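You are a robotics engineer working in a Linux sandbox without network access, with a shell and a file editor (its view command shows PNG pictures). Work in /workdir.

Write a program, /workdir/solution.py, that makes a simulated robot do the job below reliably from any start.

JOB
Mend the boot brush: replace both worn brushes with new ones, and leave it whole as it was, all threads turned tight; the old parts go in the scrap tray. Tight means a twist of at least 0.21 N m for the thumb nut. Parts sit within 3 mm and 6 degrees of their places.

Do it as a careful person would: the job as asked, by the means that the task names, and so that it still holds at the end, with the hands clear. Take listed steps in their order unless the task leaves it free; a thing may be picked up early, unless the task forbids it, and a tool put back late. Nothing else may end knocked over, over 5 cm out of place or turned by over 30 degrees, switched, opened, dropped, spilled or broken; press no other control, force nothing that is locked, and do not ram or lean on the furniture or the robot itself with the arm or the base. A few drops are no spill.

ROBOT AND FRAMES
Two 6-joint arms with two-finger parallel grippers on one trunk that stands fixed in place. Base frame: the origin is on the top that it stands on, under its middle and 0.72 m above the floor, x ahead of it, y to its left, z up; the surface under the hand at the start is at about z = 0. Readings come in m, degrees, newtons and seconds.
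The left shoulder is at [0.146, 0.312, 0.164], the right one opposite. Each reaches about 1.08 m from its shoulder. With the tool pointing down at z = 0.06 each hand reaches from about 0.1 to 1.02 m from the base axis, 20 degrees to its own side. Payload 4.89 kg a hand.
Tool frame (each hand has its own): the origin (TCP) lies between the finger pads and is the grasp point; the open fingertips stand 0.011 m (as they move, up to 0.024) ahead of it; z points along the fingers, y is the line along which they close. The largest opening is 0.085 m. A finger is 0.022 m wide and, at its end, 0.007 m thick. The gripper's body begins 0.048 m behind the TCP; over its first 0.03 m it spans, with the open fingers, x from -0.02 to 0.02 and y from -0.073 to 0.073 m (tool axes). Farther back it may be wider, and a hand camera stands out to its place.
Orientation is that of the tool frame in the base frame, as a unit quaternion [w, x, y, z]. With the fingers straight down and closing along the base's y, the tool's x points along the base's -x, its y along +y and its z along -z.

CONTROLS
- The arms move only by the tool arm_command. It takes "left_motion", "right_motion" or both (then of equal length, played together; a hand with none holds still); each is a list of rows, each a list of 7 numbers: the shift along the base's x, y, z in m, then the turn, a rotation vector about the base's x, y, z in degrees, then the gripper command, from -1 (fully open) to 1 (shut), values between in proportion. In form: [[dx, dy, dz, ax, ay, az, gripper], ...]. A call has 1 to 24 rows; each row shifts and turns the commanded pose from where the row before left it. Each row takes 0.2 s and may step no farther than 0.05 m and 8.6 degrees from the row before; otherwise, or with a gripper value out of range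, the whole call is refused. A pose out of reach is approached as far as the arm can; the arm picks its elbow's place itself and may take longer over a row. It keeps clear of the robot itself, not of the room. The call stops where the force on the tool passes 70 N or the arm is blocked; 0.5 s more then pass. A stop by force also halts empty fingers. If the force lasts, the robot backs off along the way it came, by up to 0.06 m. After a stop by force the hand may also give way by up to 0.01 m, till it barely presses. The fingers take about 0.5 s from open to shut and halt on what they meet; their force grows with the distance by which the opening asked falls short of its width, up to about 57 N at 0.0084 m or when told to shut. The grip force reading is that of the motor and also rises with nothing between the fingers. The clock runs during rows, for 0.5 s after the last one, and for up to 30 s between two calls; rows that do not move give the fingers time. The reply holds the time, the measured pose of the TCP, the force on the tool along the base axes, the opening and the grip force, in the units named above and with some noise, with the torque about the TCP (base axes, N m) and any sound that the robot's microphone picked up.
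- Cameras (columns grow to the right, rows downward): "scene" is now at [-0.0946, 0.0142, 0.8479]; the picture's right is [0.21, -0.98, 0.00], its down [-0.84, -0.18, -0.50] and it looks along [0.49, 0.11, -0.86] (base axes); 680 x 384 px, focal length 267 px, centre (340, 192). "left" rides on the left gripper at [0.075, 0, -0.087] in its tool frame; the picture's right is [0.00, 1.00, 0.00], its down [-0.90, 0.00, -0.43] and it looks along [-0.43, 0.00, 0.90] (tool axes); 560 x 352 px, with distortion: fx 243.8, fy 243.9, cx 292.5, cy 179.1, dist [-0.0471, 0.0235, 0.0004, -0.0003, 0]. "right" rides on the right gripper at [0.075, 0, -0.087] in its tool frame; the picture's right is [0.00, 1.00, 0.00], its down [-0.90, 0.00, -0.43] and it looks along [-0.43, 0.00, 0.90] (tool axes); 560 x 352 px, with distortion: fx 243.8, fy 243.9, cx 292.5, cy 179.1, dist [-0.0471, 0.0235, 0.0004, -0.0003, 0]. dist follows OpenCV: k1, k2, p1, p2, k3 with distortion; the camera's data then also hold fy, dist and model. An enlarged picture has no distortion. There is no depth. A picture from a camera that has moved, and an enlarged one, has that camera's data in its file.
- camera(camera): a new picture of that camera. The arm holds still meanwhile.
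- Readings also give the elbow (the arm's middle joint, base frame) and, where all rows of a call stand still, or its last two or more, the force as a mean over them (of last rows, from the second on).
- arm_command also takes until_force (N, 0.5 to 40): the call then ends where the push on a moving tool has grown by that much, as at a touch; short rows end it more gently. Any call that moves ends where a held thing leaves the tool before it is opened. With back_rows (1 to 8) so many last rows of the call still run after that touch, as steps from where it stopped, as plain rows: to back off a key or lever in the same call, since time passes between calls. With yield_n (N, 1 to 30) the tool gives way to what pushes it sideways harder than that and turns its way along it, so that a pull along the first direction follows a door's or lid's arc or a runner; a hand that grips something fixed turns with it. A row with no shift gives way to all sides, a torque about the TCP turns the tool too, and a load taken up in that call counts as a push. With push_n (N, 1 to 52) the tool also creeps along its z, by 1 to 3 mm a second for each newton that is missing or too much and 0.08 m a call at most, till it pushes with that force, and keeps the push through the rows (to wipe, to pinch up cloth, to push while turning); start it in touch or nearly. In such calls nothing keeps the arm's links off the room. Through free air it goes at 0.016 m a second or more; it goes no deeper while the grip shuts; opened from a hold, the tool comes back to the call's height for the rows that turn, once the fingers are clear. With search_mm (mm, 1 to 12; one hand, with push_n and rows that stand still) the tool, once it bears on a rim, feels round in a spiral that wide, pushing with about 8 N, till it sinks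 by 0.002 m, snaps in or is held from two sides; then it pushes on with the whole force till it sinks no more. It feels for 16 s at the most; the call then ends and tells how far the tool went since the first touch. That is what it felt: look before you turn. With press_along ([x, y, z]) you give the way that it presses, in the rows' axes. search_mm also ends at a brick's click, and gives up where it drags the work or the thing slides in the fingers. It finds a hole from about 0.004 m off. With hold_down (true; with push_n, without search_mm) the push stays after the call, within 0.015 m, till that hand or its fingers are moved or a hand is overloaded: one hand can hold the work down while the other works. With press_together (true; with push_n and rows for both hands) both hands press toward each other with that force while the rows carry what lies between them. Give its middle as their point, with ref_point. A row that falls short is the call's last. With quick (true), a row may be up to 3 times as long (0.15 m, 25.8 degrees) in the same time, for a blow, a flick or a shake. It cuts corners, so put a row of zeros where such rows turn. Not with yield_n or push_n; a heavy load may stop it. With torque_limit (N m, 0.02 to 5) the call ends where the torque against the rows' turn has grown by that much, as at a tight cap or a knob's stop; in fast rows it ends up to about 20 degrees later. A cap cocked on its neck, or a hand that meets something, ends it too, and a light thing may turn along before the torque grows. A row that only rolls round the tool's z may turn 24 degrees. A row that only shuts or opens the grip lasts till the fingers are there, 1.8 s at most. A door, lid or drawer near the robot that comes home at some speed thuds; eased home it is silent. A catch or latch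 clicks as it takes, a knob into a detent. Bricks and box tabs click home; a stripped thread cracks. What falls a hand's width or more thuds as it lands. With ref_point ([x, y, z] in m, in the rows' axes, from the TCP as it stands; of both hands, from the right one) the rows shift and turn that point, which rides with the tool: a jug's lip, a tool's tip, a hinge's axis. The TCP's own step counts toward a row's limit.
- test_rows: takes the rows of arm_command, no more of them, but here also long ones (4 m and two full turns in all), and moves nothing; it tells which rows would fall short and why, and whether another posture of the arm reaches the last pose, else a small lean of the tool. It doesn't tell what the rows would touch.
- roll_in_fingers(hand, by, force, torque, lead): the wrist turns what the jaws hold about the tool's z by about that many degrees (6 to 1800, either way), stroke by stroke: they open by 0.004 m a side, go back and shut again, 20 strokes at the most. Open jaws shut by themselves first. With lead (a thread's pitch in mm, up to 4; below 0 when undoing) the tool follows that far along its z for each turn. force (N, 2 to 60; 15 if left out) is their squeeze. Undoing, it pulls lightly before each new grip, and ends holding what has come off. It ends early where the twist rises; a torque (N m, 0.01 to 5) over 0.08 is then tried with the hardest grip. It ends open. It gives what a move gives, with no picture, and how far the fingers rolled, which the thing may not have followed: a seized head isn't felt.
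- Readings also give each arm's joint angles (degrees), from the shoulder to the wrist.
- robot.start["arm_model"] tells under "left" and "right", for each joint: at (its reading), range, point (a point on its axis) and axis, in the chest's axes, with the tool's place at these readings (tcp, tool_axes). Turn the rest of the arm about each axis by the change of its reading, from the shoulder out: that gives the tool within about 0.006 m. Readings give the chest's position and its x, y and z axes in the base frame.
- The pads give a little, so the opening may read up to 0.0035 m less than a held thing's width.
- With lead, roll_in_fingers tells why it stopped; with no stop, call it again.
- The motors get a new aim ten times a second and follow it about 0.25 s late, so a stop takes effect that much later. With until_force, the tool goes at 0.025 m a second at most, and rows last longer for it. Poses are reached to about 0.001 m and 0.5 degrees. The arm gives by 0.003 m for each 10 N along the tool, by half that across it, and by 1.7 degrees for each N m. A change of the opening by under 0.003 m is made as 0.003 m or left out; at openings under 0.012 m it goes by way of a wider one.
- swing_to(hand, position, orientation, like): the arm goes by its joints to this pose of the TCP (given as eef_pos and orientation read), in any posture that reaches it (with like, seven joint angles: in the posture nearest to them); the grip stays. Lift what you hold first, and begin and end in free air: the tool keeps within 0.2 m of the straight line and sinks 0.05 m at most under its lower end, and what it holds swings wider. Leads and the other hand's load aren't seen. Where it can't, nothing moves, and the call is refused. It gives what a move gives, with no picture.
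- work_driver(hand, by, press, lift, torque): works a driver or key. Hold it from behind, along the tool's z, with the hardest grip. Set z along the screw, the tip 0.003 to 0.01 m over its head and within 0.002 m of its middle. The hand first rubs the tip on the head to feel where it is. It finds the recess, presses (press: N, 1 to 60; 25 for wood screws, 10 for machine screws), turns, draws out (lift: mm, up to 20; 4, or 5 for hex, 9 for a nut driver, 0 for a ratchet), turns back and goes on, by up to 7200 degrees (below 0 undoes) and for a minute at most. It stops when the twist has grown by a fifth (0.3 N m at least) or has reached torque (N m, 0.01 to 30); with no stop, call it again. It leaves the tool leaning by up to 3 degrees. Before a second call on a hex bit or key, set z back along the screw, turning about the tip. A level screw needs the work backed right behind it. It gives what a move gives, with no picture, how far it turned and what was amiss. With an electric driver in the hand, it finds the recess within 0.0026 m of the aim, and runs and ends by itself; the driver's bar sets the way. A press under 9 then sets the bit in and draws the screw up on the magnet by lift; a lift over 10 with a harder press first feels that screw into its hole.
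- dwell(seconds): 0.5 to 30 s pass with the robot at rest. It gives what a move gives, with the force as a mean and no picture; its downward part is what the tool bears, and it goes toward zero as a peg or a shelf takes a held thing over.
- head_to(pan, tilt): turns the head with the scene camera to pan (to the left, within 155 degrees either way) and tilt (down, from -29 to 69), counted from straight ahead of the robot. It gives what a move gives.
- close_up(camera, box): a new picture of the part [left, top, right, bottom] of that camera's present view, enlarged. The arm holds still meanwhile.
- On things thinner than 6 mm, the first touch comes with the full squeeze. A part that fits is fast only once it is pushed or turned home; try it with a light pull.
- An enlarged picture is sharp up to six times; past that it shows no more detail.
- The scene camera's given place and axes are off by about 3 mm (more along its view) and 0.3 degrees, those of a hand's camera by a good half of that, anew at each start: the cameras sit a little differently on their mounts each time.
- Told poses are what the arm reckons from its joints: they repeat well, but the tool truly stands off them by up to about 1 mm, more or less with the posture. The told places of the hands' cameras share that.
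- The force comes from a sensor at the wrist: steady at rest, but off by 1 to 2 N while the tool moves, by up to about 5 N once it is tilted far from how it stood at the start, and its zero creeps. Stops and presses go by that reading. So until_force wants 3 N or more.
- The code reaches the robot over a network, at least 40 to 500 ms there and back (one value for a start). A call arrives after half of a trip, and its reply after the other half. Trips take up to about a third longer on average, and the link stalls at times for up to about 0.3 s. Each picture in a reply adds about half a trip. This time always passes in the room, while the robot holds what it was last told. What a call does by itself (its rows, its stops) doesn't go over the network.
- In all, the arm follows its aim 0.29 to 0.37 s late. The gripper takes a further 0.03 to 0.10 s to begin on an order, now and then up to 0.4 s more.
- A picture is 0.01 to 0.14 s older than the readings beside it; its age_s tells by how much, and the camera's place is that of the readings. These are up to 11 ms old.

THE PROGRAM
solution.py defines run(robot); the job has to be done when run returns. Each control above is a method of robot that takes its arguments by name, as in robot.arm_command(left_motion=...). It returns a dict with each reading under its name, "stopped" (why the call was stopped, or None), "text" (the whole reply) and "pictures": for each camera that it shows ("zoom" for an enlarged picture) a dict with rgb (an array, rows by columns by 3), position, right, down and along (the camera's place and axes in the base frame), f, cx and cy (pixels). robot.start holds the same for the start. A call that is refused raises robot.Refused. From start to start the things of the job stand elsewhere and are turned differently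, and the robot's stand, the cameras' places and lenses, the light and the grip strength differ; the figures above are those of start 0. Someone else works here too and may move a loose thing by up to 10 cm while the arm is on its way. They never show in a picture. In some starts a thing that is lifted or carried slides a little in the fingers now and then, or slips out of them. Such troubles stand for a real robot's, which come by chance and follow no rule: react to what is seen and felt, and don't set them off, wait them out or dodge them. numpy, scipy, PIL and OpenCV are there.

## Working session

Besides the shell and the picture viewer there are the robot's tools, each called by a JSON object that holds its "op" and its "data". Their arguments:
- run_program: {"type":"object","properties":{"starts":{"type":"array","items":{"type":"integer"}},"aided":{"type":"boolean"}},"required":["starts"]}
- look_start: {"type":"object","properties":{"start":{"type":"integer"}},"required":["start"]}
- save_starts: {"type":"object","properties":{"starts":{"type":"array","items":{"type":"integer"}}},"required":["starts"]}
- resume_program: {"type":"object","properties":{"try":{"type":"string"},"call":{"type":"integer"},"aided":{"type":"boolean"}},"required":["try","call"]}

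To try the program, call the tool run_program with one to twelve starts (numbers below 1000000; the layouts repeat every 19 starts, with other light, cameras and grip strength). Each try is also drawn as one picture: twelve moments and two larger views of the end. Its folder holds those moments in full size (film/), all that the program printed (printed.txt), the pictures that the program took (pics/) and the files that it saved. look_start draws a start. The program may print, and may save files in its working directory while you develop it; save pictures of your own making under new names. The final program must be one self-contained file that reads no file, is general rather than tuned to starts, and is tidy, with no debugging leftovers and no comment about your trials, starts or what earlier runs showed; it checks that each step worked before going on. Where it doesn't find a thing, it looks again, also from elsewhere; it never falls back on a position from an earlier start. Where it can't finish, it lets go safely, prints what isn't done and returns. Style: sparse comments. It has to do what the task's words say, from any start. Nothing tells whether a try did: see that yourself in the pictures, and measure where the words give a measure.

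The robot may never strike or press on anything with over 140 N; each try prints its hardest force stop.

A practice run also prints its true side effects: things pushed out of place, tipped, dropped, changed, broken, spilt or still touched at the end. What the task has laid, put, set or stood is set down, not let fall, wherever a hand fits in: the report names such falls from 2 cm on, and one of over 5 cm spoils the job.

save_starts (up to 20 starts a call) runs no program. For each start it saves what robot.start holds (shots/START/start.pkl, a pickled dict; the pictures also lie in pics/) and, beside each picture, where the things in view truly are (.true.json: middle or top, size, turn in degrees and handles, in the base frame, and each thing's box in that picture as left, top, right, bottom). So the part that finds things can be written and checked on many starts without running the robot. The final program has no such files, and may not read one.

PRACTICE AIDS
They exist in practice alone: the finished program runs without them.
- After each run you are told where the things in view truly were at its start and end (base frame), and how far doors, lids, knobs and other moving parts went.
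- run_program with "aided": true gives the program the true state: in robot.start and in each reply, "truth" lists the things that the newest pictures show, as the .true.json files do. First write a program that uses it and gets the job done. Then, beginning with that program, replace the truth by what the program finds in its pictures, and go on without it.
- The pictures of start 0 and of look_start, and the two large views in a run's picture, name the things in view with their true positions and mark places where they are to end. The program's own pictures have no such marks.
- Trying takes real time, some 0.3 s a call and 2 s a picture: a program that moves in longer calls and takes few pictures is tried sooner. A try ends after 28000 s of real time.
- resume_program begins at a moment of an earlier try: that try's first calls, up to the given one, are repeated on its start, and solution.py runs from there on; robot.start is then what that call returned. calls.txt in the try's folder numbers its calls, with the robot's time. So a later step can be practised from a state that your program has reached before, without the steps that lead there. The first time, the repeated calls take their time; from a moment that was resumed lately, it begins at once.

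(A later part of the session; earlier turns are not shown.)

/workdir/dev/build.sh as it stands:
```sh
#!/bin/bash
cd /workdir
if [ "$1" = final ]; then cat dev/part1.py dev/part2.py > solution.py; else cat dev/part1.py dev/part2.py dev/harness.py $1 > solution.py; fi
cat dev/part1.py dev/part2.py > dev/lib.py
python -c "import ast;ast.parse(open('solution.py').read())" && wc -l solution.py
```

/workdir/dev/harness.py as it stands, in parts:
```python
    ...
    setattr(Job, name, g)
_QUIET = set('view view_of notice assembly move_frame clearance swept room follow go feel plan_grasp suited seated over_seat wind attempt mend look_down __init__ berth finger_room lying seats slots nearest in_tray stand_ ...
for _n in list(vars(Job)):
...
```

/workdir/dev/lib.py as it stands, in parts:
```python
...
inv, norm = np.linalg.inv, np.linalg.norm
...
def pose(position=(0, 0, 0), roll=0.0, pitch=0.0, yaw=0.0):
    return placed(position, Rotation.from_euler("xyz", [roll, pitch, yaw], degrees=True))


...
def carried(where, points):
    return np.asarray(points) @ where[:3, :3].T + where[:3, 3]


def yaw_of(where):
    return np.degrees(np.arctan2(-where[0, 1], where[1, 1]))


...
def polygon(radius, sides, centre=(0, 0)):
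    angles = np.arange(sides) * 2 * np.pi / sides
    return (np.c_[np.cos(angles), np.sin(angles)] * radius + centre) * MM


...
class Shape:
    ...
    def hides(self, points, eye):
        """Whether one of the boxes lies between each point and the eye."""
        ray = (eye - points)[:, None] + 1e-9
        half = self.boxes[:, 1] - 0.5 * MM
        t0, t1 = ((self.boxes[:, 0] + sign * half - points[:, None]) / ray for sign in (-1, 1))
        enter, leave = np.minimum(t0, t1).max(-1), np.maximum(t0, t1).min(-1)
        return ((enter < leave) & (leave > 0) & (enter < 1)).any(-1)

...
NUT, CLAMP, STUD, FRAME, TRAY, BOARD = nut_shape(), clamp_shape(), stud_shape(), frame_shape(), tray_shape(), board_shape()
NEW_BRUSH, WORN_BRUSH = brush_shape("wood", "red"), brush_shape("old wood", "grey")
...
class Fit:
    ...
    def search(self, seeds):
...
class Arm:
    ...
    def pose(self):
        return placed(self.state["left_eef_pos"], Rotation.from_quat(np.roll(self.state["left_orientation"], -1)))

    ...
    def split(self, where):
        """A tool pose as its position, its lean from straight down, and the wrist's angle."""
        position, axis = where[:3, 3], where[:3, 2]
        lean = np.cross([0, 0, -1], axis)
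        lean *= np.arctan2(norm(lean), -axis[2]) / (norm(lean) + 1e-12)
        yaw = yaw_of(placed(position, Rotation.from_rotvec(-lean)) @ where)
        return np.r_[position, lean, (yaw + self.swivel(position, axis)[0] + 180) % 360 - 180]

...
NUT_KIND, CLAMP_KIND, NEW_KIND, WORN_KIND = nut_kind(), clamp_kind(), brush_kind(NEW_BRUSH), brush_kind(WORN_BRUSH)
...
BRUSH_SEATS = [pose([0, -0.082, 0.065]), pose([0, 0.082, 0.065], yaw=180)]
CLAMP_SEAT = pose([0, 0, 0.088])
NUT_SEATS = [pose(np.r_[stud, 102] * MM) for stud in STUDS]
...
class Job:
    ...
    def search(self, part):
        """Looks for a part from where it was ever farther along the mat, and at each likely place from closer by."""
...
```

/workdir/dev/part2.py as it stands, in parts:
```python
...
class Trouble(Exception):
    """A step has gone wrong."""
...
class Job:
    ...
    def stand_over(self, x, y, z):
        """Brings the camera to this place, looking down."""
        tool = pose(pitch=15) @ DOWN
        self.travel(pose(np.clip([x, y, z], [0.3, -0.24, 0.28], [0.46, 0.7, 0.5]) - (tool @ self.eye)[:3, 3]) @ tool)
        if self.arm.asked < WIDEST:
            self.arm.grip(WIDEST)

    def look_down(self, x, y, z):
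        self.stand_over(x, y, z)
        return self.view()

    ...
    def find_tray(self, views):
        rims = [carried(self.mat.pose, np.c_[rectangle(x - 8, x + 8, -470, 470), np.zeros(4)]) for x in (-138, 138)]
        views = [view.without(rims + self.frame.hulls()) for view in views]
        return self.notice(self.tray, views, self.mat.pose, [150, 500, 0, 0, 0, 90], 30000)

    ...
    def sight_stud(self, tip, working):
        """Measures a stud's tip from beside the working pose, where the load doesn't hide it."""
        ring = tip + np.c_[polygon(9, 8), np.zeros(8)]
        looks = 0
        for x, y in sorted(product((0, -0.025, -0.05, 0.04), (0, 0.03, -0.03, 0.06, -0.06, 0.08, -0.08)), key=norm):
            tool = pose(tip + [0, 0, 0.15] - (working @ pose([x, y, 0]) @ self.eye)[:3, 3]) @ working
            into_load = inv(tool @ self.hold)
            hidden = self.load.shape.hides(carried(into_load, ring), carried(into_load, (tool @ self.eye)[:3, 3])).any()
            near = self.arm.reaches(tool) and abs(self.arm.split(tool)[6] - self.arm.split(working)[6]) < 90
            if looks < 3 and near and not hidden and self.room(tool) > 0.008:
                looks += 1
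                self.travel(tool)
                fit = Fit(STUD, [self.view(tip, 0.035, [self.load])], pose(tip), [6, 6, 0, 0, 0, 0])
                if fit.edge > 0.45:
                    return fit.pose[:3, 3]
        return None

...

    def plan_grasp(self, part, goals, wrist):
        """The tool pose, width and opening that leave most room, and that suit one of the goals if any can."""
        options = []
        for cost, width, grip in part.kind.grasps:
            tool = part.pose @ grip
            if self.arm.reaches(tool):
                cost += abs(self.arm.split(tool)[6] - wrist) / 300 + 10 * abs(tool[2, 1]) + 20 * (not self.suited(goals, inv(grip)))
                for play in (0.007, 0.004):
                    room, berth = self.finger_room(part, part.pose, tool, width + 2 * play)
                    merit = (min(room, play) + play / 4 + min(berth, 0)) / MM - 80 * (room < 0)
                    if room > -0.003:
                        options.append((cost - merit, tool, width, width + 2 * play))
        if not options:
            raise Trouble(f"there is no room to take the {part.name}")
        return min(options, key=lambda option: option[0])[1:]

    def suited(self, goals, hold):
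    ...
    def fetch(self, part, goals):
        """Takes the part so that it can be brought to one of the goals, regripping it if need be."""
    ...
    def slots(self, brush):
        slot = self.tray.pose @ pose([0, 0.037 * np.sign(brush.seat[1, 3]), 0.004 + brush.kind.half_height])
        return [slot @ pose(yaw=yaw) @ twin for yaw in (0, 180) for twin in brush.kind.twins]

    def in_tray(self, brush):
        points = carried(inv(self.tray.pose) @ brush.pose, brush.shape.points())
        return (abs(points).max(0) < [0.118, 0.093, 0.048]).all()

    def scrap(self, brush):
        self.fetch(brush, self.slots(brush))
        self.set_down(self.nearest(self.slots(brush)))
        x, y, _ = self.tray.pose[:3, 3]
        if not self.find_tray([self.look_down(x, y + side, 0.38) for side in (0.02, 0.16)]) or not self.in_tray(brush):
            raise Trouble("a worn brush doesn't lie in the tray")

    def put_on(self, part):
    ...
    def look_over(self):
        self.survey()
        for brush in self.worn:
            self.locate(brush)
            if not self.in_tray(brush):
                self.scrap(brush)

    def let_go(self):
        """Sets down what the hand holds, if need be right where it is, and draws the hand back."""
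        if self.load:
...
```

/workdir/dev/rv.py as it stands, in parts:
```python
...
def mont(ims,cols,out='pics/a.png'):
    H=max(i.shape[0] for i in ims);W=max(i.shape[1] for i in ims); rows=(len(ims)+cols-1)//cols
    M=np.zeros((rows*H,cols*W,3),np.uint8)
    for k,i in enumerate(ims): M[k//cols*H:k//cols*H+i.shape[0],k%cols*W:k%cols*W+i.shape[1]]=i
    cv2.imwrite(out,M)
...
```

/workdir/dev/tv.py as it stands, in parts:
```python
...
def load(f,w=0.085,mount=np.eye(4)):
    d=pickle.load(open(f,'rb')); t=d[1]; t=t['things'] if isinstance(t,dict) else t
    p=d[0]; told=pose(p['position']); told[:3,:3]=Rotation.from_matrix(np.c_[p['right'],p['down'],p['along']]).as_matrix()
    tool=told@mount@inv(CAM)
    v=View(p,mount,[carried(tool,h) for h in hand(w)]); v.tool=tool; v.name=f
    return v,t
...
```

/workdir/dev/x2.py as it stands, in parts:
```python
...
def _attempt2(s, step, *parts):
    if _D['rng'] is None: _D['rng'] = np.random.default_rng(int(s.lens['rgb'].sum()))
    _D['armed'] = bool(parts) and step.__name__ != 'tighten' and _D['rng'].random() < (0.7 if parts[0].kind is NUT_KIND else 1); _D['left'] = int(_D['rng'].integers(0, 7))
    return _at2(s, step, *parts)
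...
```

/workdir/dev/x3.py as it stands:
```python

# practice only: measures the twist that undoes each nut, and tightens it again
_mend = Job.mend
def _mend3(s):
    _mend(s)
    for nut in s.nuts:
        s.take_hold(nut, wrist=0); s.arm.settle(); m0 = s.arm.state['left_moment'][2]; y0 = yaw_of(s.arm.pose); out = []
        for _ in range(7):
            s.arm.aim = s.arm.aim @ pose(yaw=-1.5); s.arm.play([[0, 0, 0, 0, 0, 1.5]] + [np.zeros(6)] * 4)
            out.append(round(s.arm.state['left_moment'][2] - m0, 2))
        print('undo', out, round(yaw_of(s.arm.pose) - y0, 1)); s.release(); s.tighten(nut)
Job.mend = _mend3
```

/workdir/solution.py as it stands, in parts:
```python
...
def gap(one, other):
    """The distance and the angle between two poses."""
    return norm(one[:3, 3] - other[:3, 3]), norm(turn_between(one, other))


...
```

View /workdir/pics/a.png

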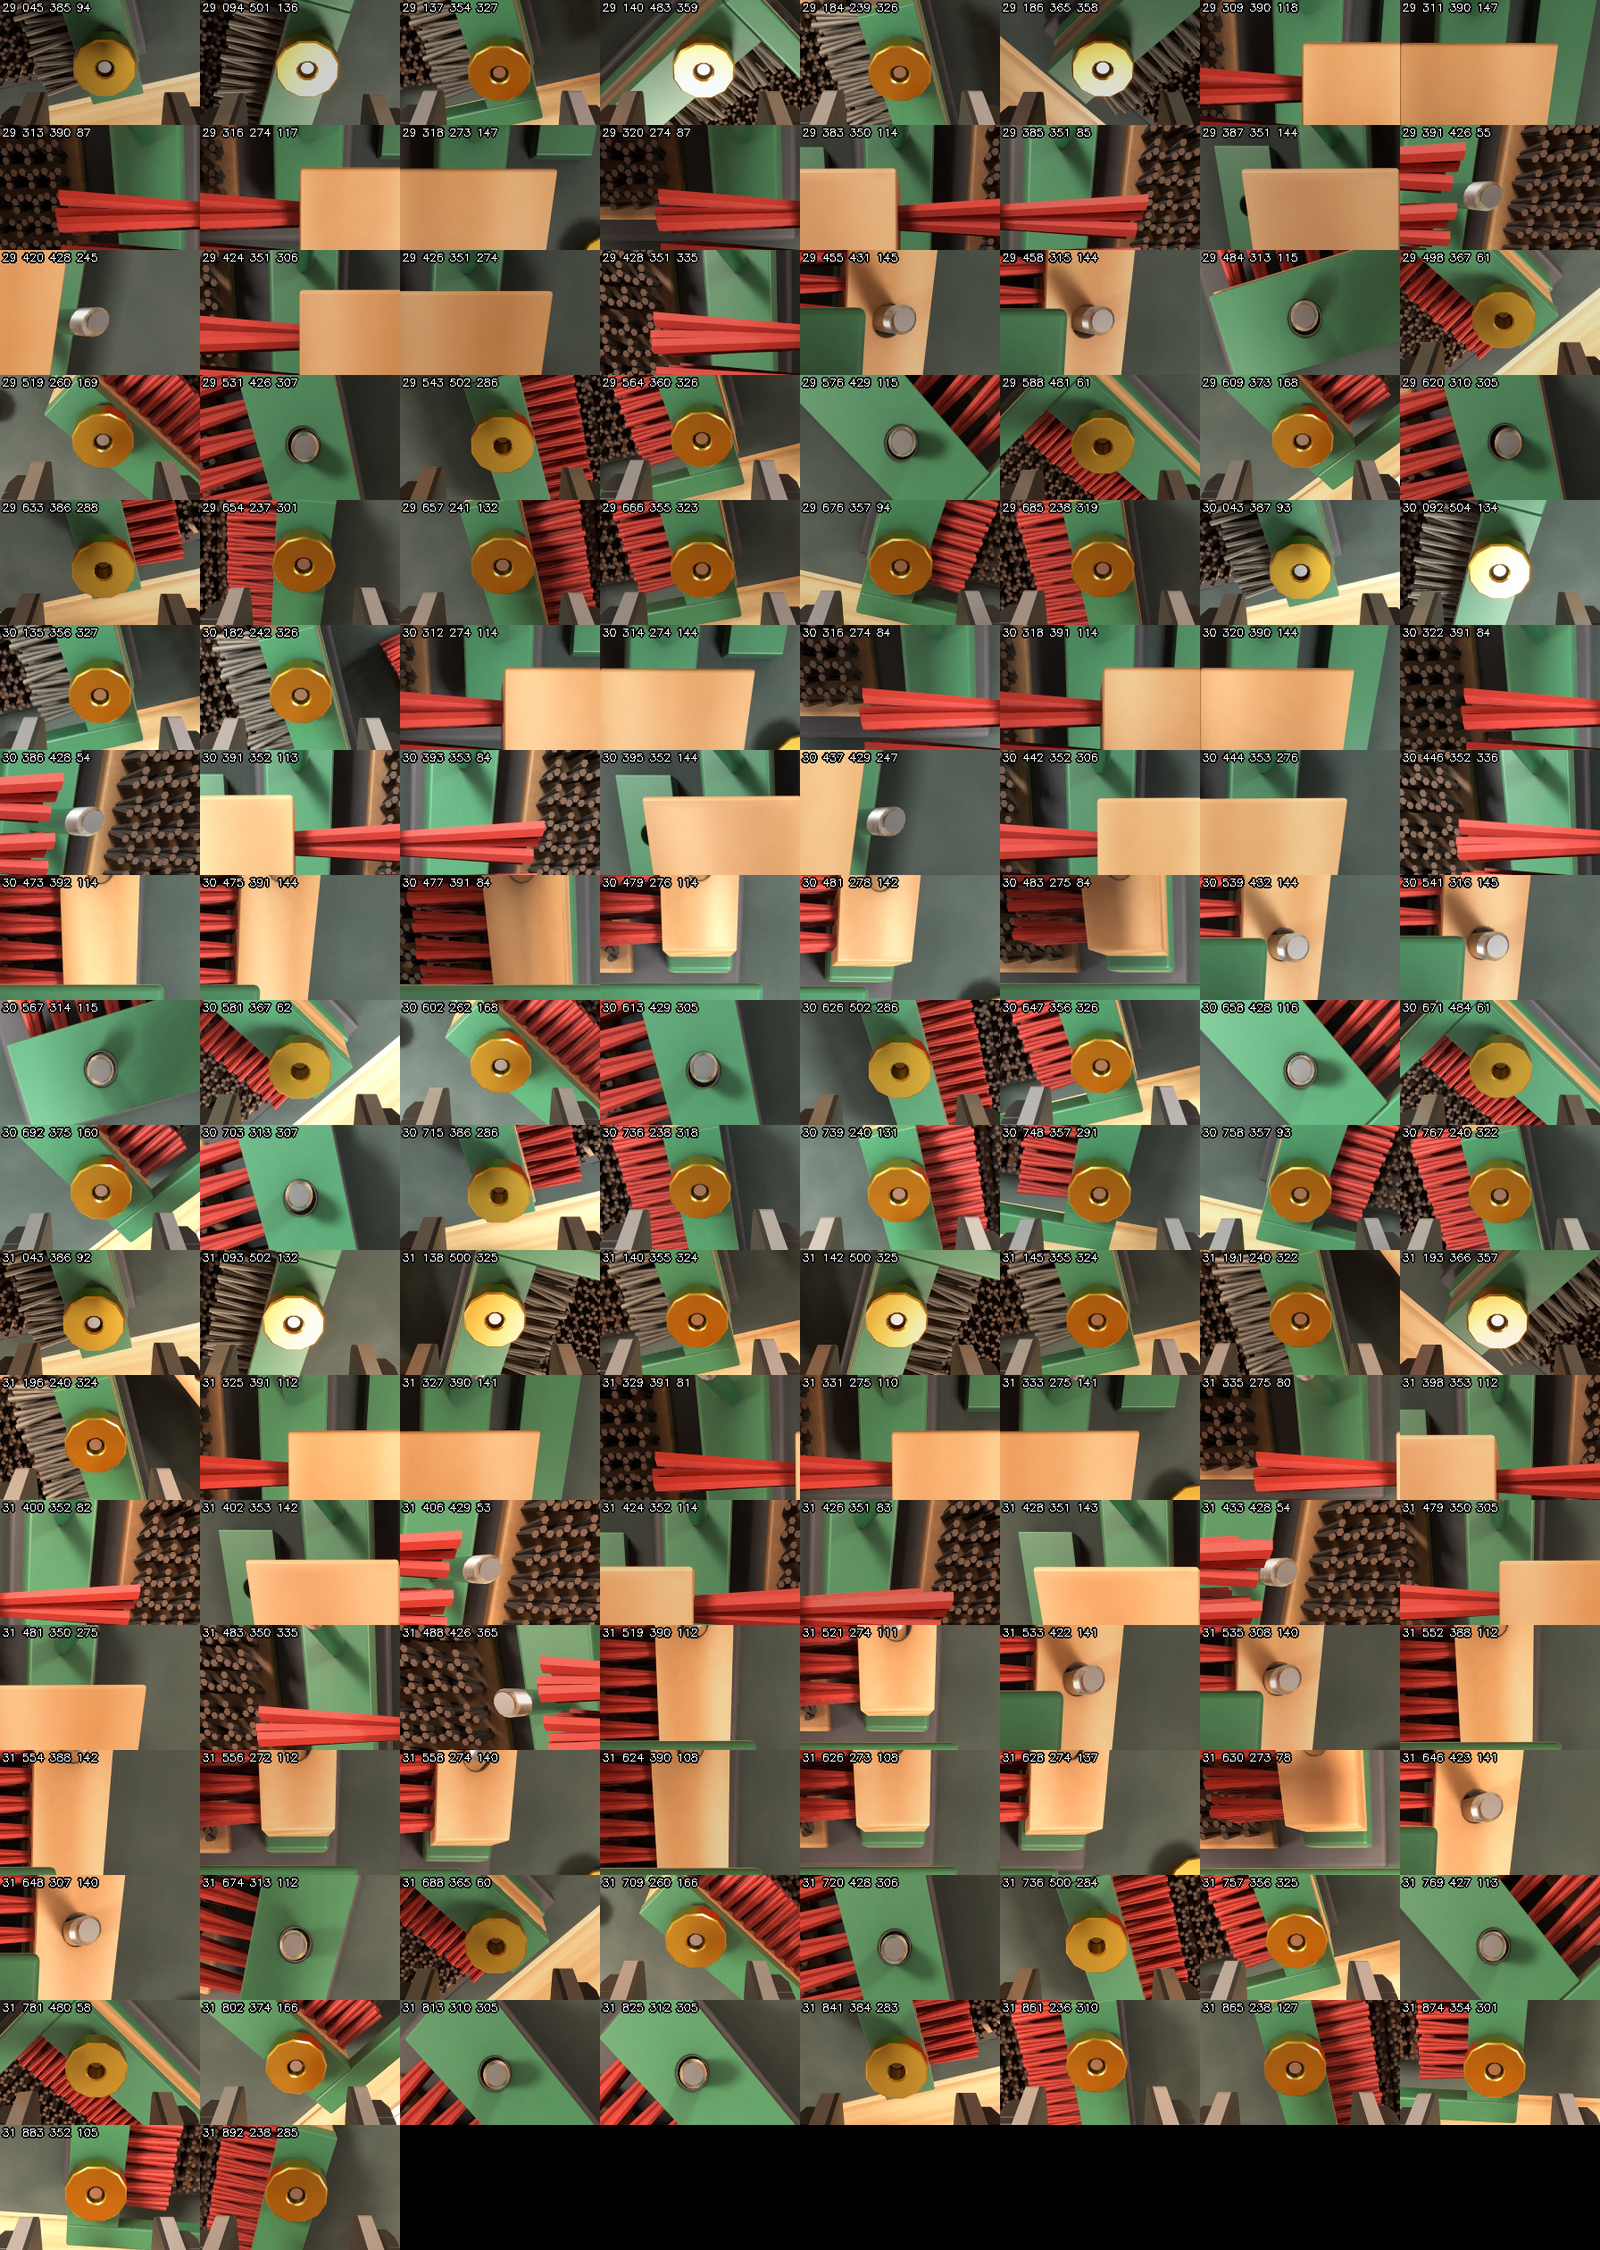

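```bash
cd /workdir && grep -n 'sight_stud\|FIT.* stud \|!!' runs/015_start23/log.txt | cut -c1-150 | head -24; cat > dev/t13.py <<'P'
from rv import *
eye=pickle.load(open(sorted(glob.glob('runs/015_start23/v/state*.pkl'))[-1],'rb'))['eye']
ring=np.c_[polygon(9,8),np.zeros(8)]
for name,shape,seat,kind,gs in (('brush',NEW_BRUSH,BRUSH_SEATS[0],NEW_KIND,NEW_KIND.grasps[:10]),('clamp',CLAMP,CLAMP_SEAT,CLAMP_KIND,CLAMP_KIND.grasps[:2]+CLAMP_KIND.grasps[-2:]),('nut',NUT,NUT_SEATS[0],NUT_KIND,NUT_KIND.grasps[:1])):
    for c,w,g in gs:
        working=seat@g; hold=inv(g); tip=np.zeros(3); out=''
        for x in (0.015,0,-.025,-.05):
            for y in (-.1,-.08,-.06,-.045,-.03,0,.03,.045,.06,.08,.1):
                tool=pose(tip+[0,0,.15]-(working@pose([x,y,0])@eye)[:3,3])@working
                il=inv(tool@hold); h=shape.hides(carried(il,ring),carried(il,(tool@eye)[:3,3])).any()
                out+='X' if h else '.'
            out+=' '
        print(name,g[:3,3]*1000,round(yaw_of(g)),out)
P
python dev/t13.py
```

```text
408:[ 615.7|  929|c267]   sight_studs [367.9 128.3  74. ][0.  0.  0.2]
409:[ 615.7|  929|c267]    sight_stud [310.  114.1 116. ] [367.2 128.3  86.4][   0.1    0.  -179.8]v
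413:[ 623.2|  941|c270]       FIT46 v[45] stud [312.7 113.9 116. ][-0.  0. -0.] val 1.15 e 0.65 l 1.00 
414:[ 623.2|  941|c270]    sight_stud [426.  114.4 116. ] [367.2 128.3  86.4][   0.1    0.  -179.8]v
417:[ 625.5|  945|c272]       FIT47 v[46] stud [428.5 113.4 116. ][-0.  0. -0.] val 1.11 e 0.61 l 1.00 
452:[ 661.8|  995|c292]   sight_studs [371.3 291.7  74. ][  0.    0.  179.8]
453:[ 661.8|  995|c292]    sight_stud [313.4 305.9 116. ] [371.2 292.   86.6][-0.2  0.1 -0.3]v
457:[ 667.1| 1004|c295]       FIT52 v[51] stud [312.7 305.9 116. ][ 0.  0. -0.] val 1.17 e 0.67 l 1.00 
458:[ 667.1| 1004|c295]    sight_stud [429.4 305.4 116. ] [371.2 292.   86.6][-0.2  0.1 -0.3]v
459:[ 667.1| 1004|c295]     !! Trouble("a stud isn't where it was")
551:[ 738.0| 1100|c339]   sight_studs [371.3 291.7  74. ][  0.    0.  179.8]
552:[ 738.0| 1100|c339]    sight_stud [429.4 305.4 116. ] [372.  291.8  86.8][-0.2 -0.2 -0.3]v
553:[ 738.0| 1100|c339]     !! Trouble("a stud isn't where it was")
645:[ 806.5| 1190|c383]   sight_studs [371.3 291.7  74. ][  0.    0.  179.8]
646:[ 806.5| 1190|c383]    sight_stud [429.4 305.4 116. ] [371.9 291.3  86.9][-0.  -0.3 -0. ]v
647:[ 806.5| 1190|c383]     !! Trouble("a stud isn't where it was")
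740:[ 875.5| 1280|c428]   sight_studs [371.3 291.7  74. ][  0.    0.  179.8]
741:[ 875.5| 1280|c428]    sight_stud [313.4 305.9 116. ] [371.1 291.6  86.6][ 0.2 -0.2 -0.1]v
745:[ 879.5| 1286|c431]       FIT95 v[94] stud [312.7 305.7 116. ][ 0.  0. -0.] val 1.16 e 0.66 l 1.00 
746:[ 879.5| 1286|c431]    sight_stud [429.4 305.4 116. ] [371.1 291.6  86.6][ 0.2 -0.2 -0.1]v
747:[ 879.5| 1286|c431]     !! Trouble("a stud isn't where it was")
839:[ 949.9| 1379|c475]   sight_studs [371.3 291.7  74. ][  0.    0.  179.8]
840:[ 949.9| 1379|c475]    sight_stud [429.4 305.4 116. ] [371.5 292.   87.1][ 0.   0.1 -0.1]v
841:[ 949.9| 1379|c475]     !! Trouble("a stud isn't where it was")
brush [ 0.  0. 13.] 0 ...XXX..... ...XXXXX... ...XXXXX... ...XXXXX... 
brush [-20.   0.  13.] 0 ........... ........... ...XXXXX... ...XXXXX... 
brush [20.  0. 13.] 0 ...XXXXX... ...XXXXX... ...XXXXX... ...XXXXX... 
brush [-40.   0.  13.] 0 ........... ........... ........... ...XXXXX... 
brush [40.  0. 13.] 0 ...XXXXX... ...XXXXX... ...XXXXX... ...XXXXX... 
brush [ 0.  0. 13.] 180 .....XXX... ...XXXXX... ...XXXXX... ...XXXXX... 
brush [-20.   0.  13.] 180 ...XXXXX... ...XXXXX... ...XXXXX... ...XXXXX... 
brush [20.  0. 13.] 180 ........... ........... ...XXXXX... ...XXXXX... 
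brush [-40.   0.  13.] 180 ...XXXXX... ...XXXXX... ...XXXXX... ...XXXXX... 
brush [40.  0. 13.] 180 ........... ........... ........... ...XXXXX... 
clamp [ 23. -96.  18.] 0 .....X..... .....X..... .....X..... .....X..... 
clamp [ 23. -96.  18.] 180 ........... XXXXXX..... XXXXXX..... .....X..... 
clamp [92. 40. 18.] -90 ........... ........... XXXXXX..... XXXXXX..... 
clamp [92. 40. 18.] 90 .....X..... .....X..... .....X..... .....X..... 
nut [ 0.  0. 19.] 15 ........... ........... ........... ........... 
```

```bash
cd /workdir && cat > dev/wides.py <<'P'
import sys,glob,json,cv2,numpy as np
sys.path.insert(0,'/workdir/dev')
from rv import mont
ims=[]
run=sys.argv[1]; lo,hi=float(sys.argv[2]),float(sys.argv[3])
for f in sorted(glob.glob(f'runs/{run}/pics/*_left.json')):
    j=json.load(open(f)); p=np.array(j['position'])
    if lo<p[2]<hi:
        im=cv2.imread(f[:-5]+'.png'); im=cv2.resize(im,None,fx=.6,fy=.6,interpolation=cv2.INTER_AREA)
        for c,w in (((0,0,0),3),((255,255,255),1)): cv2.putText(im,run[-2:]+' '+f.split('/')[-1][:3]+' %.0f %.0f %.0f'%tuple(p*1000),(2,12),0,.4,c,w)
        ims.append(im)
print(len(ims)); mont(ims[:20],4)
P
python dev/wides.py 017_start28 0.45 0.6
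```

```text
9
```

View /workdir/pics/a.png

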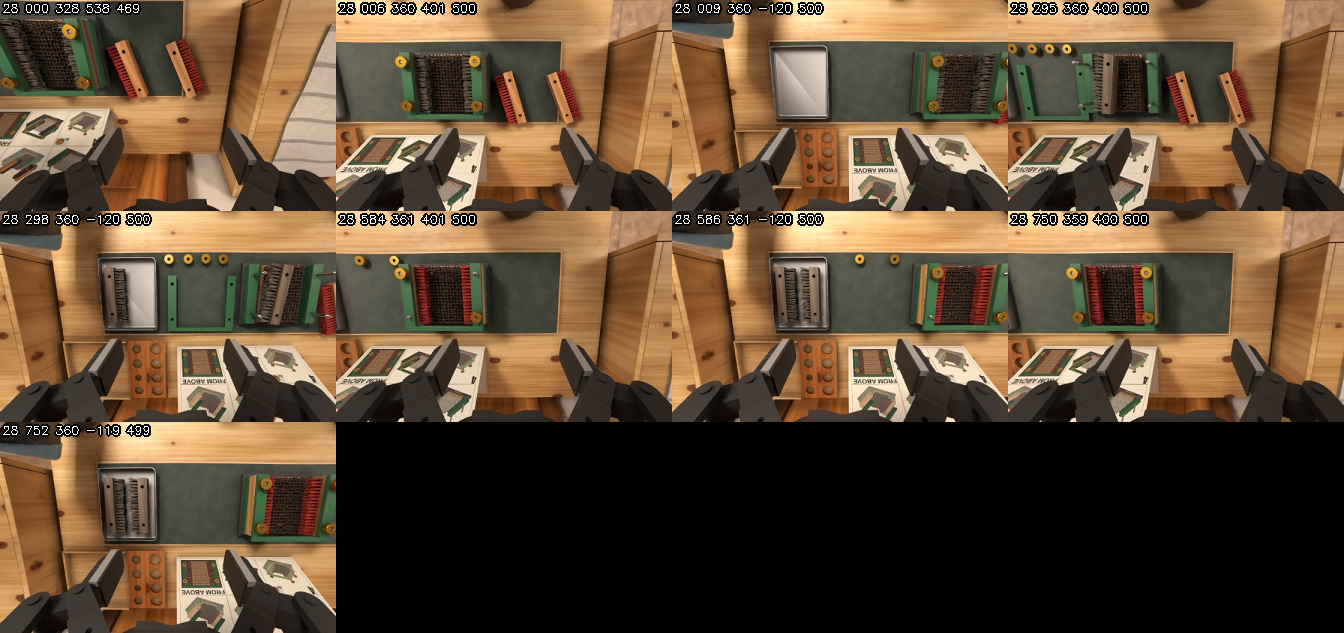

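```bash
cd /workdir && cp solution.py dev/final_017.py && python - <<'P'
def rep(s,a,b):
    assert s.count(a)==1,(s.count(a),a); return s.replace(a,b)
p=open('dev/part2.py').read()
p=rep(p,'''        looks = 0
        for x, y in sorted(product((0, -0.025, -0.05, 0.04), (0, 0.03, -0.03, 0.06, -0.06, 0.08, -0.08)), key=norm):
            tool = pose(tip + [0, 0, 0.15] - (working @ pose([x, y, 0]) @ self.eye)[:3, 3]) @ working
''','''        looks, asides = 0, sorted(product((0, -0.025, -0.05), (0, 0.03, -0.03, 0.06, -0.06, 0.08, -0.08)), key=norm)
        for turn, (x, y) in product((0, 30, -30, 60, -60), asides):
            turned = working @ pose(yaw=turn)
            tool = pose(tip + [0, 0, 0.15] - (turned @ pose([x, y, 0]) @ self.eye)[:3, 3]) @ turned
''')
p=rep(p,'''    def plan_grasp(self, part, goals, wrist):
        """The tool pose, width and opening that leave most room, and that suit one of the goals if any can."""
        options = []
''','''    def grasp_options(self, part, goals=(), wrist=0):
        """Tool pose, width and opening of each possible grasp; first those with most room that suit one of the goals."""
        options = []
''')
p=rep(p,'''        if not options:
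            raise Trouble(f"there is no room to take the {part.name}")
        return min(options, key=lambda option: option[0])[1:]
''','''        return [option[1:] for option in sorted(options, key=lambda option: option[0])]

    def plan_grasp(self, part, goals, wrist):
        options = self.grasp_options(part, goals, wrist)
        if not options:
            raise Trouble(f"there is no room to take the {part.name}")
        return options[0]
''')
p=rep(p,'''        slot = self.tray.pose @ pose([0, 0.037 * np.sign(brush.seat[1, 3]), 0.004 + brush.kind.half_height])
''','''        """The poses in the half of the tray that is farther from the other worn brush."""
        other = next(worn for worn in self.worn if worn is not brush)
        halves = [self.tray.pose @ pose([0, y, 0.004 + brush.kind.half_height]) for y in (-0.037, 0.037)]
        slot = max(halves, key=lambda half: gap(half, other.pose)[0])
''')
p=rep(p,'''    def scrap(self, brush):
        self.fetch(brush, self.slots(brush))
''','''    def scrap(self, brush):
        if self.in_tray(brush) and not self.grasp_options(brush):
            return
        self.fetch(brush, self.slots(brush))
''')
p=rep(p,'''        if not self.find_tray([self.look_down(x, y + side, 0.38) for side in (0.02, 0.16)]) or not self.in_tray(brush):
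            raise Trouble("a worn brush doesn't lie in the tray")
''','''        seen = self.find_tray([self.look_down(x, y + side, 0.38) for side in (0.02, 0.16)])
        if not seen or gap(brush.pose, self.slots(brush)[0])[0] > 0.014:
            raise Trouble("a worn brush doesn't lie in its place in the tray")
''')
p=rep(p,'''                self.scrap(brush)

''','''                self.scrap(brush)
        self.stand_over(0.38, 0.65, 0.45)

''')
p=rep(p,"abs(points).max(0) < [0.118, 0.093, 0.048]","abs(points).max(0) < [0.118, 0.093, 0.066]")
open('dev/part2.py','w').write(p)
x=open('dev/x2.py').read()
x=rep(x,"(0.7 if parts[0].kind is NUT_KIND else 1)","(0.9 if parts[0].kind is not NUT_KIND else 0.15 if step.__name__ == 'take_off' else 0.6)")
open('dev/x2.py','w').write(x)
h=open('dev/harness.py').read()
h=rep(h,"plan_grasp suited","plan_grasp grasp_options suited")
open('dev/harness.py','w').write(h)
P
dev/build.sh; for s in 0 5 11 16; do echo $s; done | xargs -P2 -I{} sh -c 'python dev/mock.py {} 2>&1 | tail -2 | tr "\n" " "; echo'; grep -A3 sight_stud' ' /tmp/mock/log.txt | grep travel | cut -c1-100 | head -8; dev/build.sh "dev/x2.py dev/x3.py"
```

```text
1393 solution.py
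The boot brush is mended. 5 sim 1068.4000000000613 cpu 12.910669326782227 calls 443 
The boot brush is mended. 0 sim 1073.6000000000627 cpu 14.04694414138794 calls 443 
The boot brush is mended. 11 sim 1061.6000000000608 cpu 11.611350774765015 calls 442 
The boot brush is mended. 16 sim 1100.0000000000655 cpu 13.325861692428589 calls 454 
[ 394.2|    4|c154]    travel [ 370. -307.   93.][  0.   0. 180.]v
[ 473.2|    5|c194]     travel [385.8  52.9 178.8][-0. -0.  0.]v
[ 478.8|    5|c196]     travel [501.8  52.9 178.8][-0. -0.  0.]v
[ 517.8|    6|c216]     travel [501.8 244.9 178.8][-0. -0.  0.]v
[ 486.8|    5|c197]     travel [351.6 174.  178.9][   0.   -0. -180.]v
[ 524.0|    6|c219]     travel [385.8 244.9 178.8][-0. -0.  0.]v
[ 565.2|    7|c239]     travel [354.2 145.2 178.8][  0.   0. 180.]v
[ 569.6|    7|c241]     travel [238.2 145.2 178.8][  0.   0. 180.]v
1428 solution.py
```

{"op": "run_program", "data": {"starts": [32,33,34,35], "aided": true}}

```text
start 32: the program ran to its end; ended at 1170 s after 554 calls; force stops 0; side effects: scrub worn was dropped, not set down; picture: runs/018_start32/film.png
truly, at the start (base frame, m): boot brush frame middle [0.37, 0.21, 0.063], turned -90.0 degrees; new brush middle [0.407, 0.574, 0.025], turned 150.0 degrees; new brush middle [0.399, 0.408, 0.026], turned -85.0 degrees; clamp frame middle [0.377, 0.21, 0.097], turned -90.0 degrees; thumb nut middle [0.312, 0.306, 0.111], turned -90.0 degrees; thumb nut middle [0.428, 0.306, 0.111], turned -90.0 degrees; thumb nut middle [0.312, 0.114, 0.111], turned -90.0 degrees; thumb nut middle [0.428, 0.114, 0.111], turned -90.0 degrees; worn brush middle [0.37, 0.292, 0.074], turned -90.0 degrees; worn brush middle [0.37, 0.128, 0.074], turned 90.0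 degrees; scrub scrap top [0.37, -0.27, 0.013], turned -90.0 degrees; boot brush leaflet middle [0.65, 0.095, 0.133], turned -90.0 degrees; repair work board middle [0.37, 0.095, 0.005], turned -90.0 degrees; scrap tray middle [0.37, -0.27, 0.022], turned -90.0 degrees
truly, at the end (base frame, m): boot brush frame middle [0.37, 0.21, 0.063], turned -90.0 degrees; new brush middle [0.407, 0.574, 0.025], turned 150.0 degrees; new brush middle [0.399, 0.408, 0.026], turned -85.0 degrees; clamp frame middle [0.403, -0.031, 0.015], turned -90.0 degrees; thumb nut middle [0.261, 0.034, 0.017], turned 142.0 degrees; thumb nut middle [0.261, -0.026, 0.017], turned -75.0 degrees; thumb nut middle [0.261, -0.136, 0.017], turned -38.0 degrees; thumb nut middle [0.261, -0.082, 0.017], turned -39.0 degrees; worn brush middle [0.37, 0.292, 0.074], turned -90.0 degrees; worn brush middle [0.37, 0.007, 0.037], turned 104.0 degrees; scrub scrap top [0.37, -0.27, 0.013], turned -90.0 degrees; repair work board middle [0.37, 0.095, 0.005], turned -90.0 degrees; boot brush leaflet middle [0.65, 0.095, 0.133], turned -90.0 degrees; scrap tray middle [0.37, -0.27, 0.022], turned -90.0 degrees
truly, parts that move: folding table key drawer slides from 0 (shut) to 456 (open) mm: 0 at the start, 0 to 0 on the way, 0 at the end
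Trying again: the clamp slipped out of the fingers.
Trying again: the worn brush slipped out of the fingers.
Trying again: there is no room to take the worn brush.
Trying again: there is no room to take the worn brush.
Trying again: there is no room to take the worn brush.
Giving up: there is no room to take the worn brush. Not done: scrap the worn brushes, fit the new brushes, put the clamp back, screw on the thumb nuts, tighten the thumb nuts, look the work over.

start 33: the program ran to its end; ended at 2965 s after 1318 calls; force stops 0; side effects: scrub nut was dropped, not set down; scrub brush was dropped, not set down; scrub clamp was dropped, not set down; scrub nut was dropped, not set down; scrub brush was dropped, not set down; scrub nut was dropped, not set down; picture: runs/018_start33/film.png
truly, at the start (base frame, m): boot brush frame middle [0.37, 0.21, 0.063], turned -90.0 degrees; new brush middle [0.367, 0.539, 0.026], turned -76.0 degrees; new brush middle [0.451, 0.408, 0.026], turned 97.0 degrees; clamp frame middle [0.377, 0.21, 0.097], turned -90.0 degrees; thumb nut middle [0.312, 0.306, 0.111], turned -90.0 degrees; thumb nut middle [0.428, 0.306, 0.111], turned -90.0 degrees; thumb nut middle [0.312, 0.114, 0.111], turned -90.0 degrees; thumb nut middle [0.428, 0.114, 0.111], turned -90.0 degrees; worn brush middle [0.37, 0.292, 0.074], turned -90.0 degrees; worn brush middle [0.37, 0.128, 0.074], turned 90.0 degrees; scrub scrap top [0.37, -0.27, 0.013], turned -90.0 degrees; boot brush leaflet middle [0.65, 0.095, 0.133], turned -90.0 degrees; entrance door lever middle [0.767, -0.241, 0.36], turned to -0.0 degrees (shut 0.0, open 35.0); repair work board middle [0.37, 0.095, 0.005], turned -90.0 degrees; scrap tray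 middle [0.37, -0.27, 0.022], turned -90.0 degrees
truly, at the end (base frame, m): boot brush frame middle [0.37, 0.21, 0.063], turned -90.0 degrees; new brush middle [0.371, 0.129, 0.074], turned 90.0 degrees; new brush middle [0.371, 0.292, 0.074], turned -90.0 degrees; clamp frame middle [0.377, 0.21, 0.097], turned -90.0 degrees; thumb nut middle [0.312, 0.306, 0.111], turned -73.0 degrees; thumb nut middle [0.428, 0.306, 0.111], turned 166.0 degrees; thumb nut middle [0.312, 0.114, 0.111], turned 15.0 degrees; thumb nut middle [0.428, 0.114, 0.111], turned -12.0 degrees; worn brush middle [0.371, -0.232, 0.03], turned -90.0 degrees; worn brush middle [0.36, -0.307, 0.03], turned 90.0 degrees; scrub scrap top [0.371, -0.27, 0.013], turned -90.0 degrees; repair work board middle [0.371, 0.095, 0.005], turned -90.0 degrees; boot brush leaflet middle [0.65, 0.095, 0.133], turned -90.0 degrees
truly, parts that move: entrance door lever turns from 0 (shut) to 35 (open) degrees: -0 at the start, -0 to -0 on the way, -0 at the end; folding table key drawer slides from 0 (shut) to 456 (open) mm: 0 at the start, 0 to 0 on the way, 0 at the end
Trying again: the thumb nut slipped out of the fingers.
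Trying again: the thumb nut slipped out of the fingers.
Trying again: the thumb nut slipped out of the fingers.
Trying again: the worn brush slipped out of the fingers.
Trying again: the worn brush slipped out of the fingers.
Trying again: the new brush slipped out of the fingers.
Trying again: the new brush slipped out of the fingers.
Trying again: the clamp slipped out of the fingers.
Trying again: the thumb nut slipped out of the fingers.
Trying again: the thumb nut slipped out of the fingers.
Trying again: the thumb nut slipped out of the fingers.
undo [-0.06, 0.29, -0.01, 0.14, -0.03, 0.01, 0.22] 10.4
undo [-0.02, -0.05, 0.25, 0.08, 0.13, 0.28, 0.11] 10.7
undo [0.13, 0.16, 0.06, -0.06, -0.01, 0.15, 0.05] 10.5
undo [0.02, 0.07, 0.08, 0.32, 0.15, 0.25, 0.22] 10.9
The boot brush is mended.

start 34: the program ran to its end; ended at 2994 s after 1637 calls; force stops 0; side effects: scrub nut was dropped, not set down; scrub nut was dropped, not set down; scrub nut was dropped, not set down; scrub brush was dropped, not set down; scrub clamp was dropped, not set down; scrub brush was dropped, not set down; picture: runs/018_start34/film.png
truly, at the start (base frame, m): boot brush frame middle [0.37, 0.21, 0.063], turned -90.0 degrees; new brush middle [0.384, 0.596, 0.02], turned 82.0 degrees; new brush middle [0.479, 0.437, 0.026], turned -97.0 degrees; clamp frame middle [0.377, 0.21, 0.097], turned -90.0 degrees; thumb nut middle [0.312, 0.306, 0.111], turned -90.0 degrees; thumb nut middle [0.428, 0.306, 0.111], turned -90.0 degrees; thumb nut middle [0.312, 0.114, 0.111], turned -90.0 degrees; thumb nut middle [0.428, 0.114, 0.111], turned -90.0 degrees; worn brush middle [0.37, 0.292, 0.074], turned -90.0 degrees; worn brush middle [0.37, 0.128, 0.074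], turned 90.0 degrees; scrub scrap top [0.37, -0.27, 0.013], turned -90.0 degrees; repair work board middle [0.37, 0.095, 0.005], turned -90.0 degrees; boot brush leaflet middle [0.65, 0.095, 0.133], turned -90.0 degrees
truly, at the end (base frame, m): boot brush frame middle [0.369, 0.209, 0.063], turned -90.0 degrees; new brush middle [0.37, 0.291, 0.074], turned -90.0 degrees; new brush middle [0.37, 0.127, 0.074], turned 90.0 degrees; clamp frame middle [0.376, 0.208, 0.097], turned -90.0 degrees; thumb nut middle [0.311, 0.305, 0.111], turned -13.0 degrees; thumb nut middle [0.427, 0.305, 0.111], turned 166.0 degrees; thumb nut middle [0.311, 0.113, 0.111], turned -73.0 degrees; thumb nut middle [0.427, 0.113, 0.111], turned -12.0 degrees; worn brush middle [0.368, -0.235, 0.03], turned -90.0 degrees; worn brush middle [0.37, -0.31, 0.03], turned 90.0 degrees; scrub scrap top [0.37, -0.271, 0.013], turned -90.0 degrees; repair work board middle [0.37, 0.094, 0.005], turned -90.0 degrees; boot brush leaflet middle [0.65, 0.095, 0.133], turned -90.0 degrees
truly, parts that move: folding table key drawer slides from 0 (shut) to 456 (open) mm: 0 at the start, 0 to 0 on the way, 0 at the end
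Trying again: the thumb nut slipped out of the fingers.
Trying again: the fingers missed the thumb nut.
Trying again: the thumb nut slipped out of the fingers.
Trying again: the thumb nut slipped out of the fingers.
Trying again: the clamp slipped out of the fingers.
Trying again: the worn brush slipped out of the fingers.
Trying again: the worn brush slipped out of the fingers.
Trying again: the new brush slipped out of the fingers.
Trying again: the new brush slipped out of the fingers.
Trying again: the clamp slipped out of the fingers.
Trying again: the thumb nut slipped out of the fingers.
Trying again: the thumb nut slipped out of the fingers.
undo [0.02, 0.06, 0.06, 0.23, 0.14, 0.13, 0.13] 10.8
undo [-0.13, -0.09, 0.03, 0.07, 0.14, 0.07, 0.05] 10.1
undo [0.25, 0.06, 0.43, 0.2, 0.15, 0.2, 0.26] 10.6
undo [-0.41, -0.18, -0.14, -0.4, -0.07, -0.11, -0.15] 10.7
The boot brush is mended.

start 35: the program ran to its end; ended at 1443 s after 920 calls; force stops 0; side effects: none; picture: runs/018_start35/film.png
truly, at the start (base frame, m): boot brush frame middle [0.37, 0.21, 0.063], turned -90.0 degrees; new brush middle [0.327, 0.577, 0.025], turned -130.0 degrees; new brush middle [0.481, 0.413, 0.026], turned -70.0 degrees; clamp frame middle [0.377, 0.21, 0.097], turned -90.0 degrees; thumb nut middle [0.312, 0.306, 0.111], turned -90.0 degrees; thumb nut middle [0.428, 0.306, 0.111], turned -90.0 degrees; thumb nut middle [0.312, 0.114, 0.111], turned -90.0 degrees; thumb nut middle [0.428, 0.114, 0.111], turned -90.0 degrees; worn brush middle [0.37, 0.292, 0.074], turned -90.0 degrees; worn brush middle [0.37, 0.128, 0.074], turned 90.0 degrees; scrub scrap top [0.37, -0.27, 0.013], turned -90.0 degrees; repair work board middle [0.37, 0.095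, 0.005], turned -90.0 degrees; boot brush leaflet middle [0.65, 0.095, 0.133], turned -90.0 degrees; scrap tray middle [0.37, -0.27, 0.022], turned -90.0 degrees
truly, at the end (base frame, m): boot brush frame middle [0.369, 0.216, 0.063], turned -90.0 degrees; new brush middle [0.327, 0.577, 0.025], turned -131.0 degrees; clamp frame middle [0.396, 0.082, 0.058], turned -92.0 degrees; thumb nut middle [0.26, 0.027, 0.017], turned 180.0 degrees; thumb nut middle [0.26, -0.033, 0.017], turned 150.0 degrees; thumb nut middle [0.259, -0.148, 0.017], turned -1.0 degrees; thumb nut middle [0.259, -0.088, 0.017], turned -60.0 degrees; worn brush middle [0.369, 0.134, 0.074], turned 90.0 degrees; scrub scrap top [0.37, -0.27, 0.013], turned -90.0 degrees; repair work board middle [0.37, 0.095, 0.005], turned -90.0 degrees; boot brush leaflet middle [0.65, 0.095, 0.133], turned -90.0 degrees; scrap tray middle [0.37, -0.27, 0.022], turned -90.0 degrees; welcome tray middle [0.64, -0.335, 0.014], turned 0.0 degrees
Trying again: the thumb nut slipped out of the fingers.
Trying again: the fingers missed the thumb nut.
Trying again: the thumb nut slipped out of the fingers.
Trying again: the thumb nut slipped out of the fingers.
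Trying again: the clamp slipped out of the fingers.
Trying again: the clamp slipped out of the fingers.
Trying again: a move was cut short.
Trying again: there is no free place for the clamp.
Giving up: there is no free place for the clamp. Not done: take off the clamp, scrap the worn brushes, fit the new brushes, put the clamp back, screw on the thumb nuts, tighten the thumb nuts, look the work over.
```

```bash
cd /workdir && for r in 018_start33 018_start34; do echo == $r; python - $r <<'P'
import sys,re
L=open(f'/workdir/runs/{sys.argv[1]}/log.txt').read().split('\n')
prev=None
for l in L:
    m=re.search(r"> (\d+) (\{.*?\})? *\[.*? j (-?[\d.]+) F (\[.*?\]) M (\[.*?\]) w ([\d.]+) ([\d.]+)(.*)",l)
    if m:
        if m[2] and ('0.38' in m[2] or ("0.1}" in m[2] and 'stopped' in m[8])): print(l[1:7],m[2],'turn %.1f'%(float(m[3])-prev),m[5],m[6],m[7],m[8][:170])
        prev=float(m[3])
P
done
```

```text
== 018_start33
1971.9 {'torque_limit': 0.1} turn -209.2 [-0.03, 0.11, -0.09] 0.0284 15.9  ['stopped in row 13 (left hand): the torque grew by the amount asked; the commanded pose is now the measured one']
2225.9 {'torque_limit': 0.1} turn -205.1 [-0.09, 0.1, -0.17] 0.0287 16.6  ['stopped in row 13 (left hand): the torque grew by the amount asked; the commanded pose is now the measured one']
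2422.5 {'torque_limit': 0.1} turn -212.7 [-0.13, 0.11, -0.12] 0.0284 17.1  ['stopped in row 14 (left hand): the torque grew by the amount asked; the commanded pose is now the measured one']
2674.0 {'torque_limit': 0.1} turn -230.6 [-0.07, -0.01, -0.17] 0.0287 16.7  ['stopped in row 14 (left hand): the torque grew by the amount asked; the commanded pose is now the measured one']
2695.8 {'torque_limit': 0.38} turn -40.8 [0.02, 0.06, -0.05] 0.0293 54.0  ['stopped in row 17 (left hand): the torque grew by the amount asked; the commanded pose is now the measured one']
2712.4 {'torque_limit': 0.38} turn -37.5 [-0.04, 0.03, -0.3] 0.0299 53.6  ['stopped in row 16 (left hand): the torque grew by the amount asked; the commanded pose is now the measured one']
2729.6 {'torque_limit': 0.38} turn -42.3 [0.0, 0.08, -0.08] 0.0293 54.2  ['stopped in row 17 (left hand): the torque grew by the amount asked; the commanded pose is now the measured one']
2747.8 {'torque_limit': 0.38} turn -48.8 [-0.15, 0.11, -0.31] 0.0284 53.7  ['stopped in row 19 (left hand): the torque grew by the amount asked; the commanded pose is now the measured one']
2828.9 {'torque_limit': 0.38} turn -9.2 [0.13, -0.01, -0.26] 0.0299 53.8  ['stopped in row 6 (left hand): the torque grew by the amount asked; the commanded pose is now the measured one']
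2870.9 {'torque_limit': 0.38} turn -25.0 [0.05, 0.05, -0.32] 0.0284 53.8  ['stopped in row 12 (left hand): the torque grew by the amount asked; the commanded pose is now the measured one']
2917.0 {'torque_limit': 0.38} turn -14.3 [0.01, 0.07, -0.28] 0.0299 53.8  ['stopped in row 8 (left hand): the torque grew by the amount asked; the commanded pose is now the measured one']
2958.6 {'torque_limit': 0.38} turn -23.5 [0.08, 0.12, 0.04] 0.0284 53.4  ['stopped in row 11 (left hand): the torque grew by the amount asked; the commanded pose is now the measured one']
== 018_start34
2201.3 {'torque_limit': 0.1} turn -194.6 [0.09, 0.12, -0.16] 0.0288 16.4  ['stopped in row 13 (left hand): the torque grew by the amount asked; the commanded pose is now the measured one']
2383.8 {'torque_limit': 0.1} turn -199.9 [0.09, 0.21, -0.12] 0.0284 16.3  ['stopped in row 12 (left hand): the torque grew by the amount asked; the commanded pose is now the measured one']
2494.6 {'torque_limit': 0.1} turn -213.9 [0.11, 0.04, -0.17] 0.0288 17.4  ['stopped in row 14 (left hand): the torque grew by the amount asked; the commanded pose is now the measured one']
2734.6 {'torque_limit': 0.1} turn -205.7 [0.07, 0.01, -0.26] 0.0288 17.8  ['stopped in row 13 (left hand): the torque grew by the amount asked; the commanded pose is now the measured one']
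2752.5 {'torque_limit': 0.38} turn -45.2 [-0.12, 0.24, -0.27] 0.0284 53.7  ['stopped in row 18 (left hand): the torque grew by the amount asked; the commanded pose is now the measured one']
2769.7 {'torque_limit': 0.38} turn -41.2 [0.14, 0.01, -0.14] 0.0295 53.4  ['stopped in row 17 (left hand): the torque grew by the amount asked; the commanded pose is now the measured one']
2785.9 {'torque_limit': 0.38} turn -39.3 [0.13, -0.01, -0.31] 0.0301 54.1  ['stopped in row 16 (left hand): the torque grew by the amount asked; the commanded pose is now the measured one']
2801.4 {'torque_limit': 0.38} turn -37.4 [-0.08, 0.2, -0.19] 0.0301 53.6  ['stopped in row 16 (left hand): the torque grew by the amount asked; the commanded pose is now the measured one']
2873.6 {'torque_limit': 0.38} turn -24.3 [-0.14, 0.23, -0.15] 0.0284 54.3  ['stopped in row 11 (left hand): the torque grew by the amount asked; the commanded pose is now the measured one']
2910.2 {'torque_limit': 0.38} turn -24.7 [0.06, 0.13, -0.34] 0.0284 54.1  ['stopped in row 12 (left hand): the torque grew by the amount asked; the commanded pose is now the measured one']
2949.2 {'torque_limit': 0.38} turn -29.6 [0.03, 0.09, -0.23] 0.0284 47.4  ['stopped in row 13 (left hand): the torque grew by the amount asked; the commanded pose is now the measured one']
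2988.3 {'torque_limit': 0.38} turn -26.5 [0.05, 0.06, -0.34] 0.0284 53.4  ['stopped in row 12 (left hand): the torque grew by the amount asked; the commanded pose is now the measured one']
```

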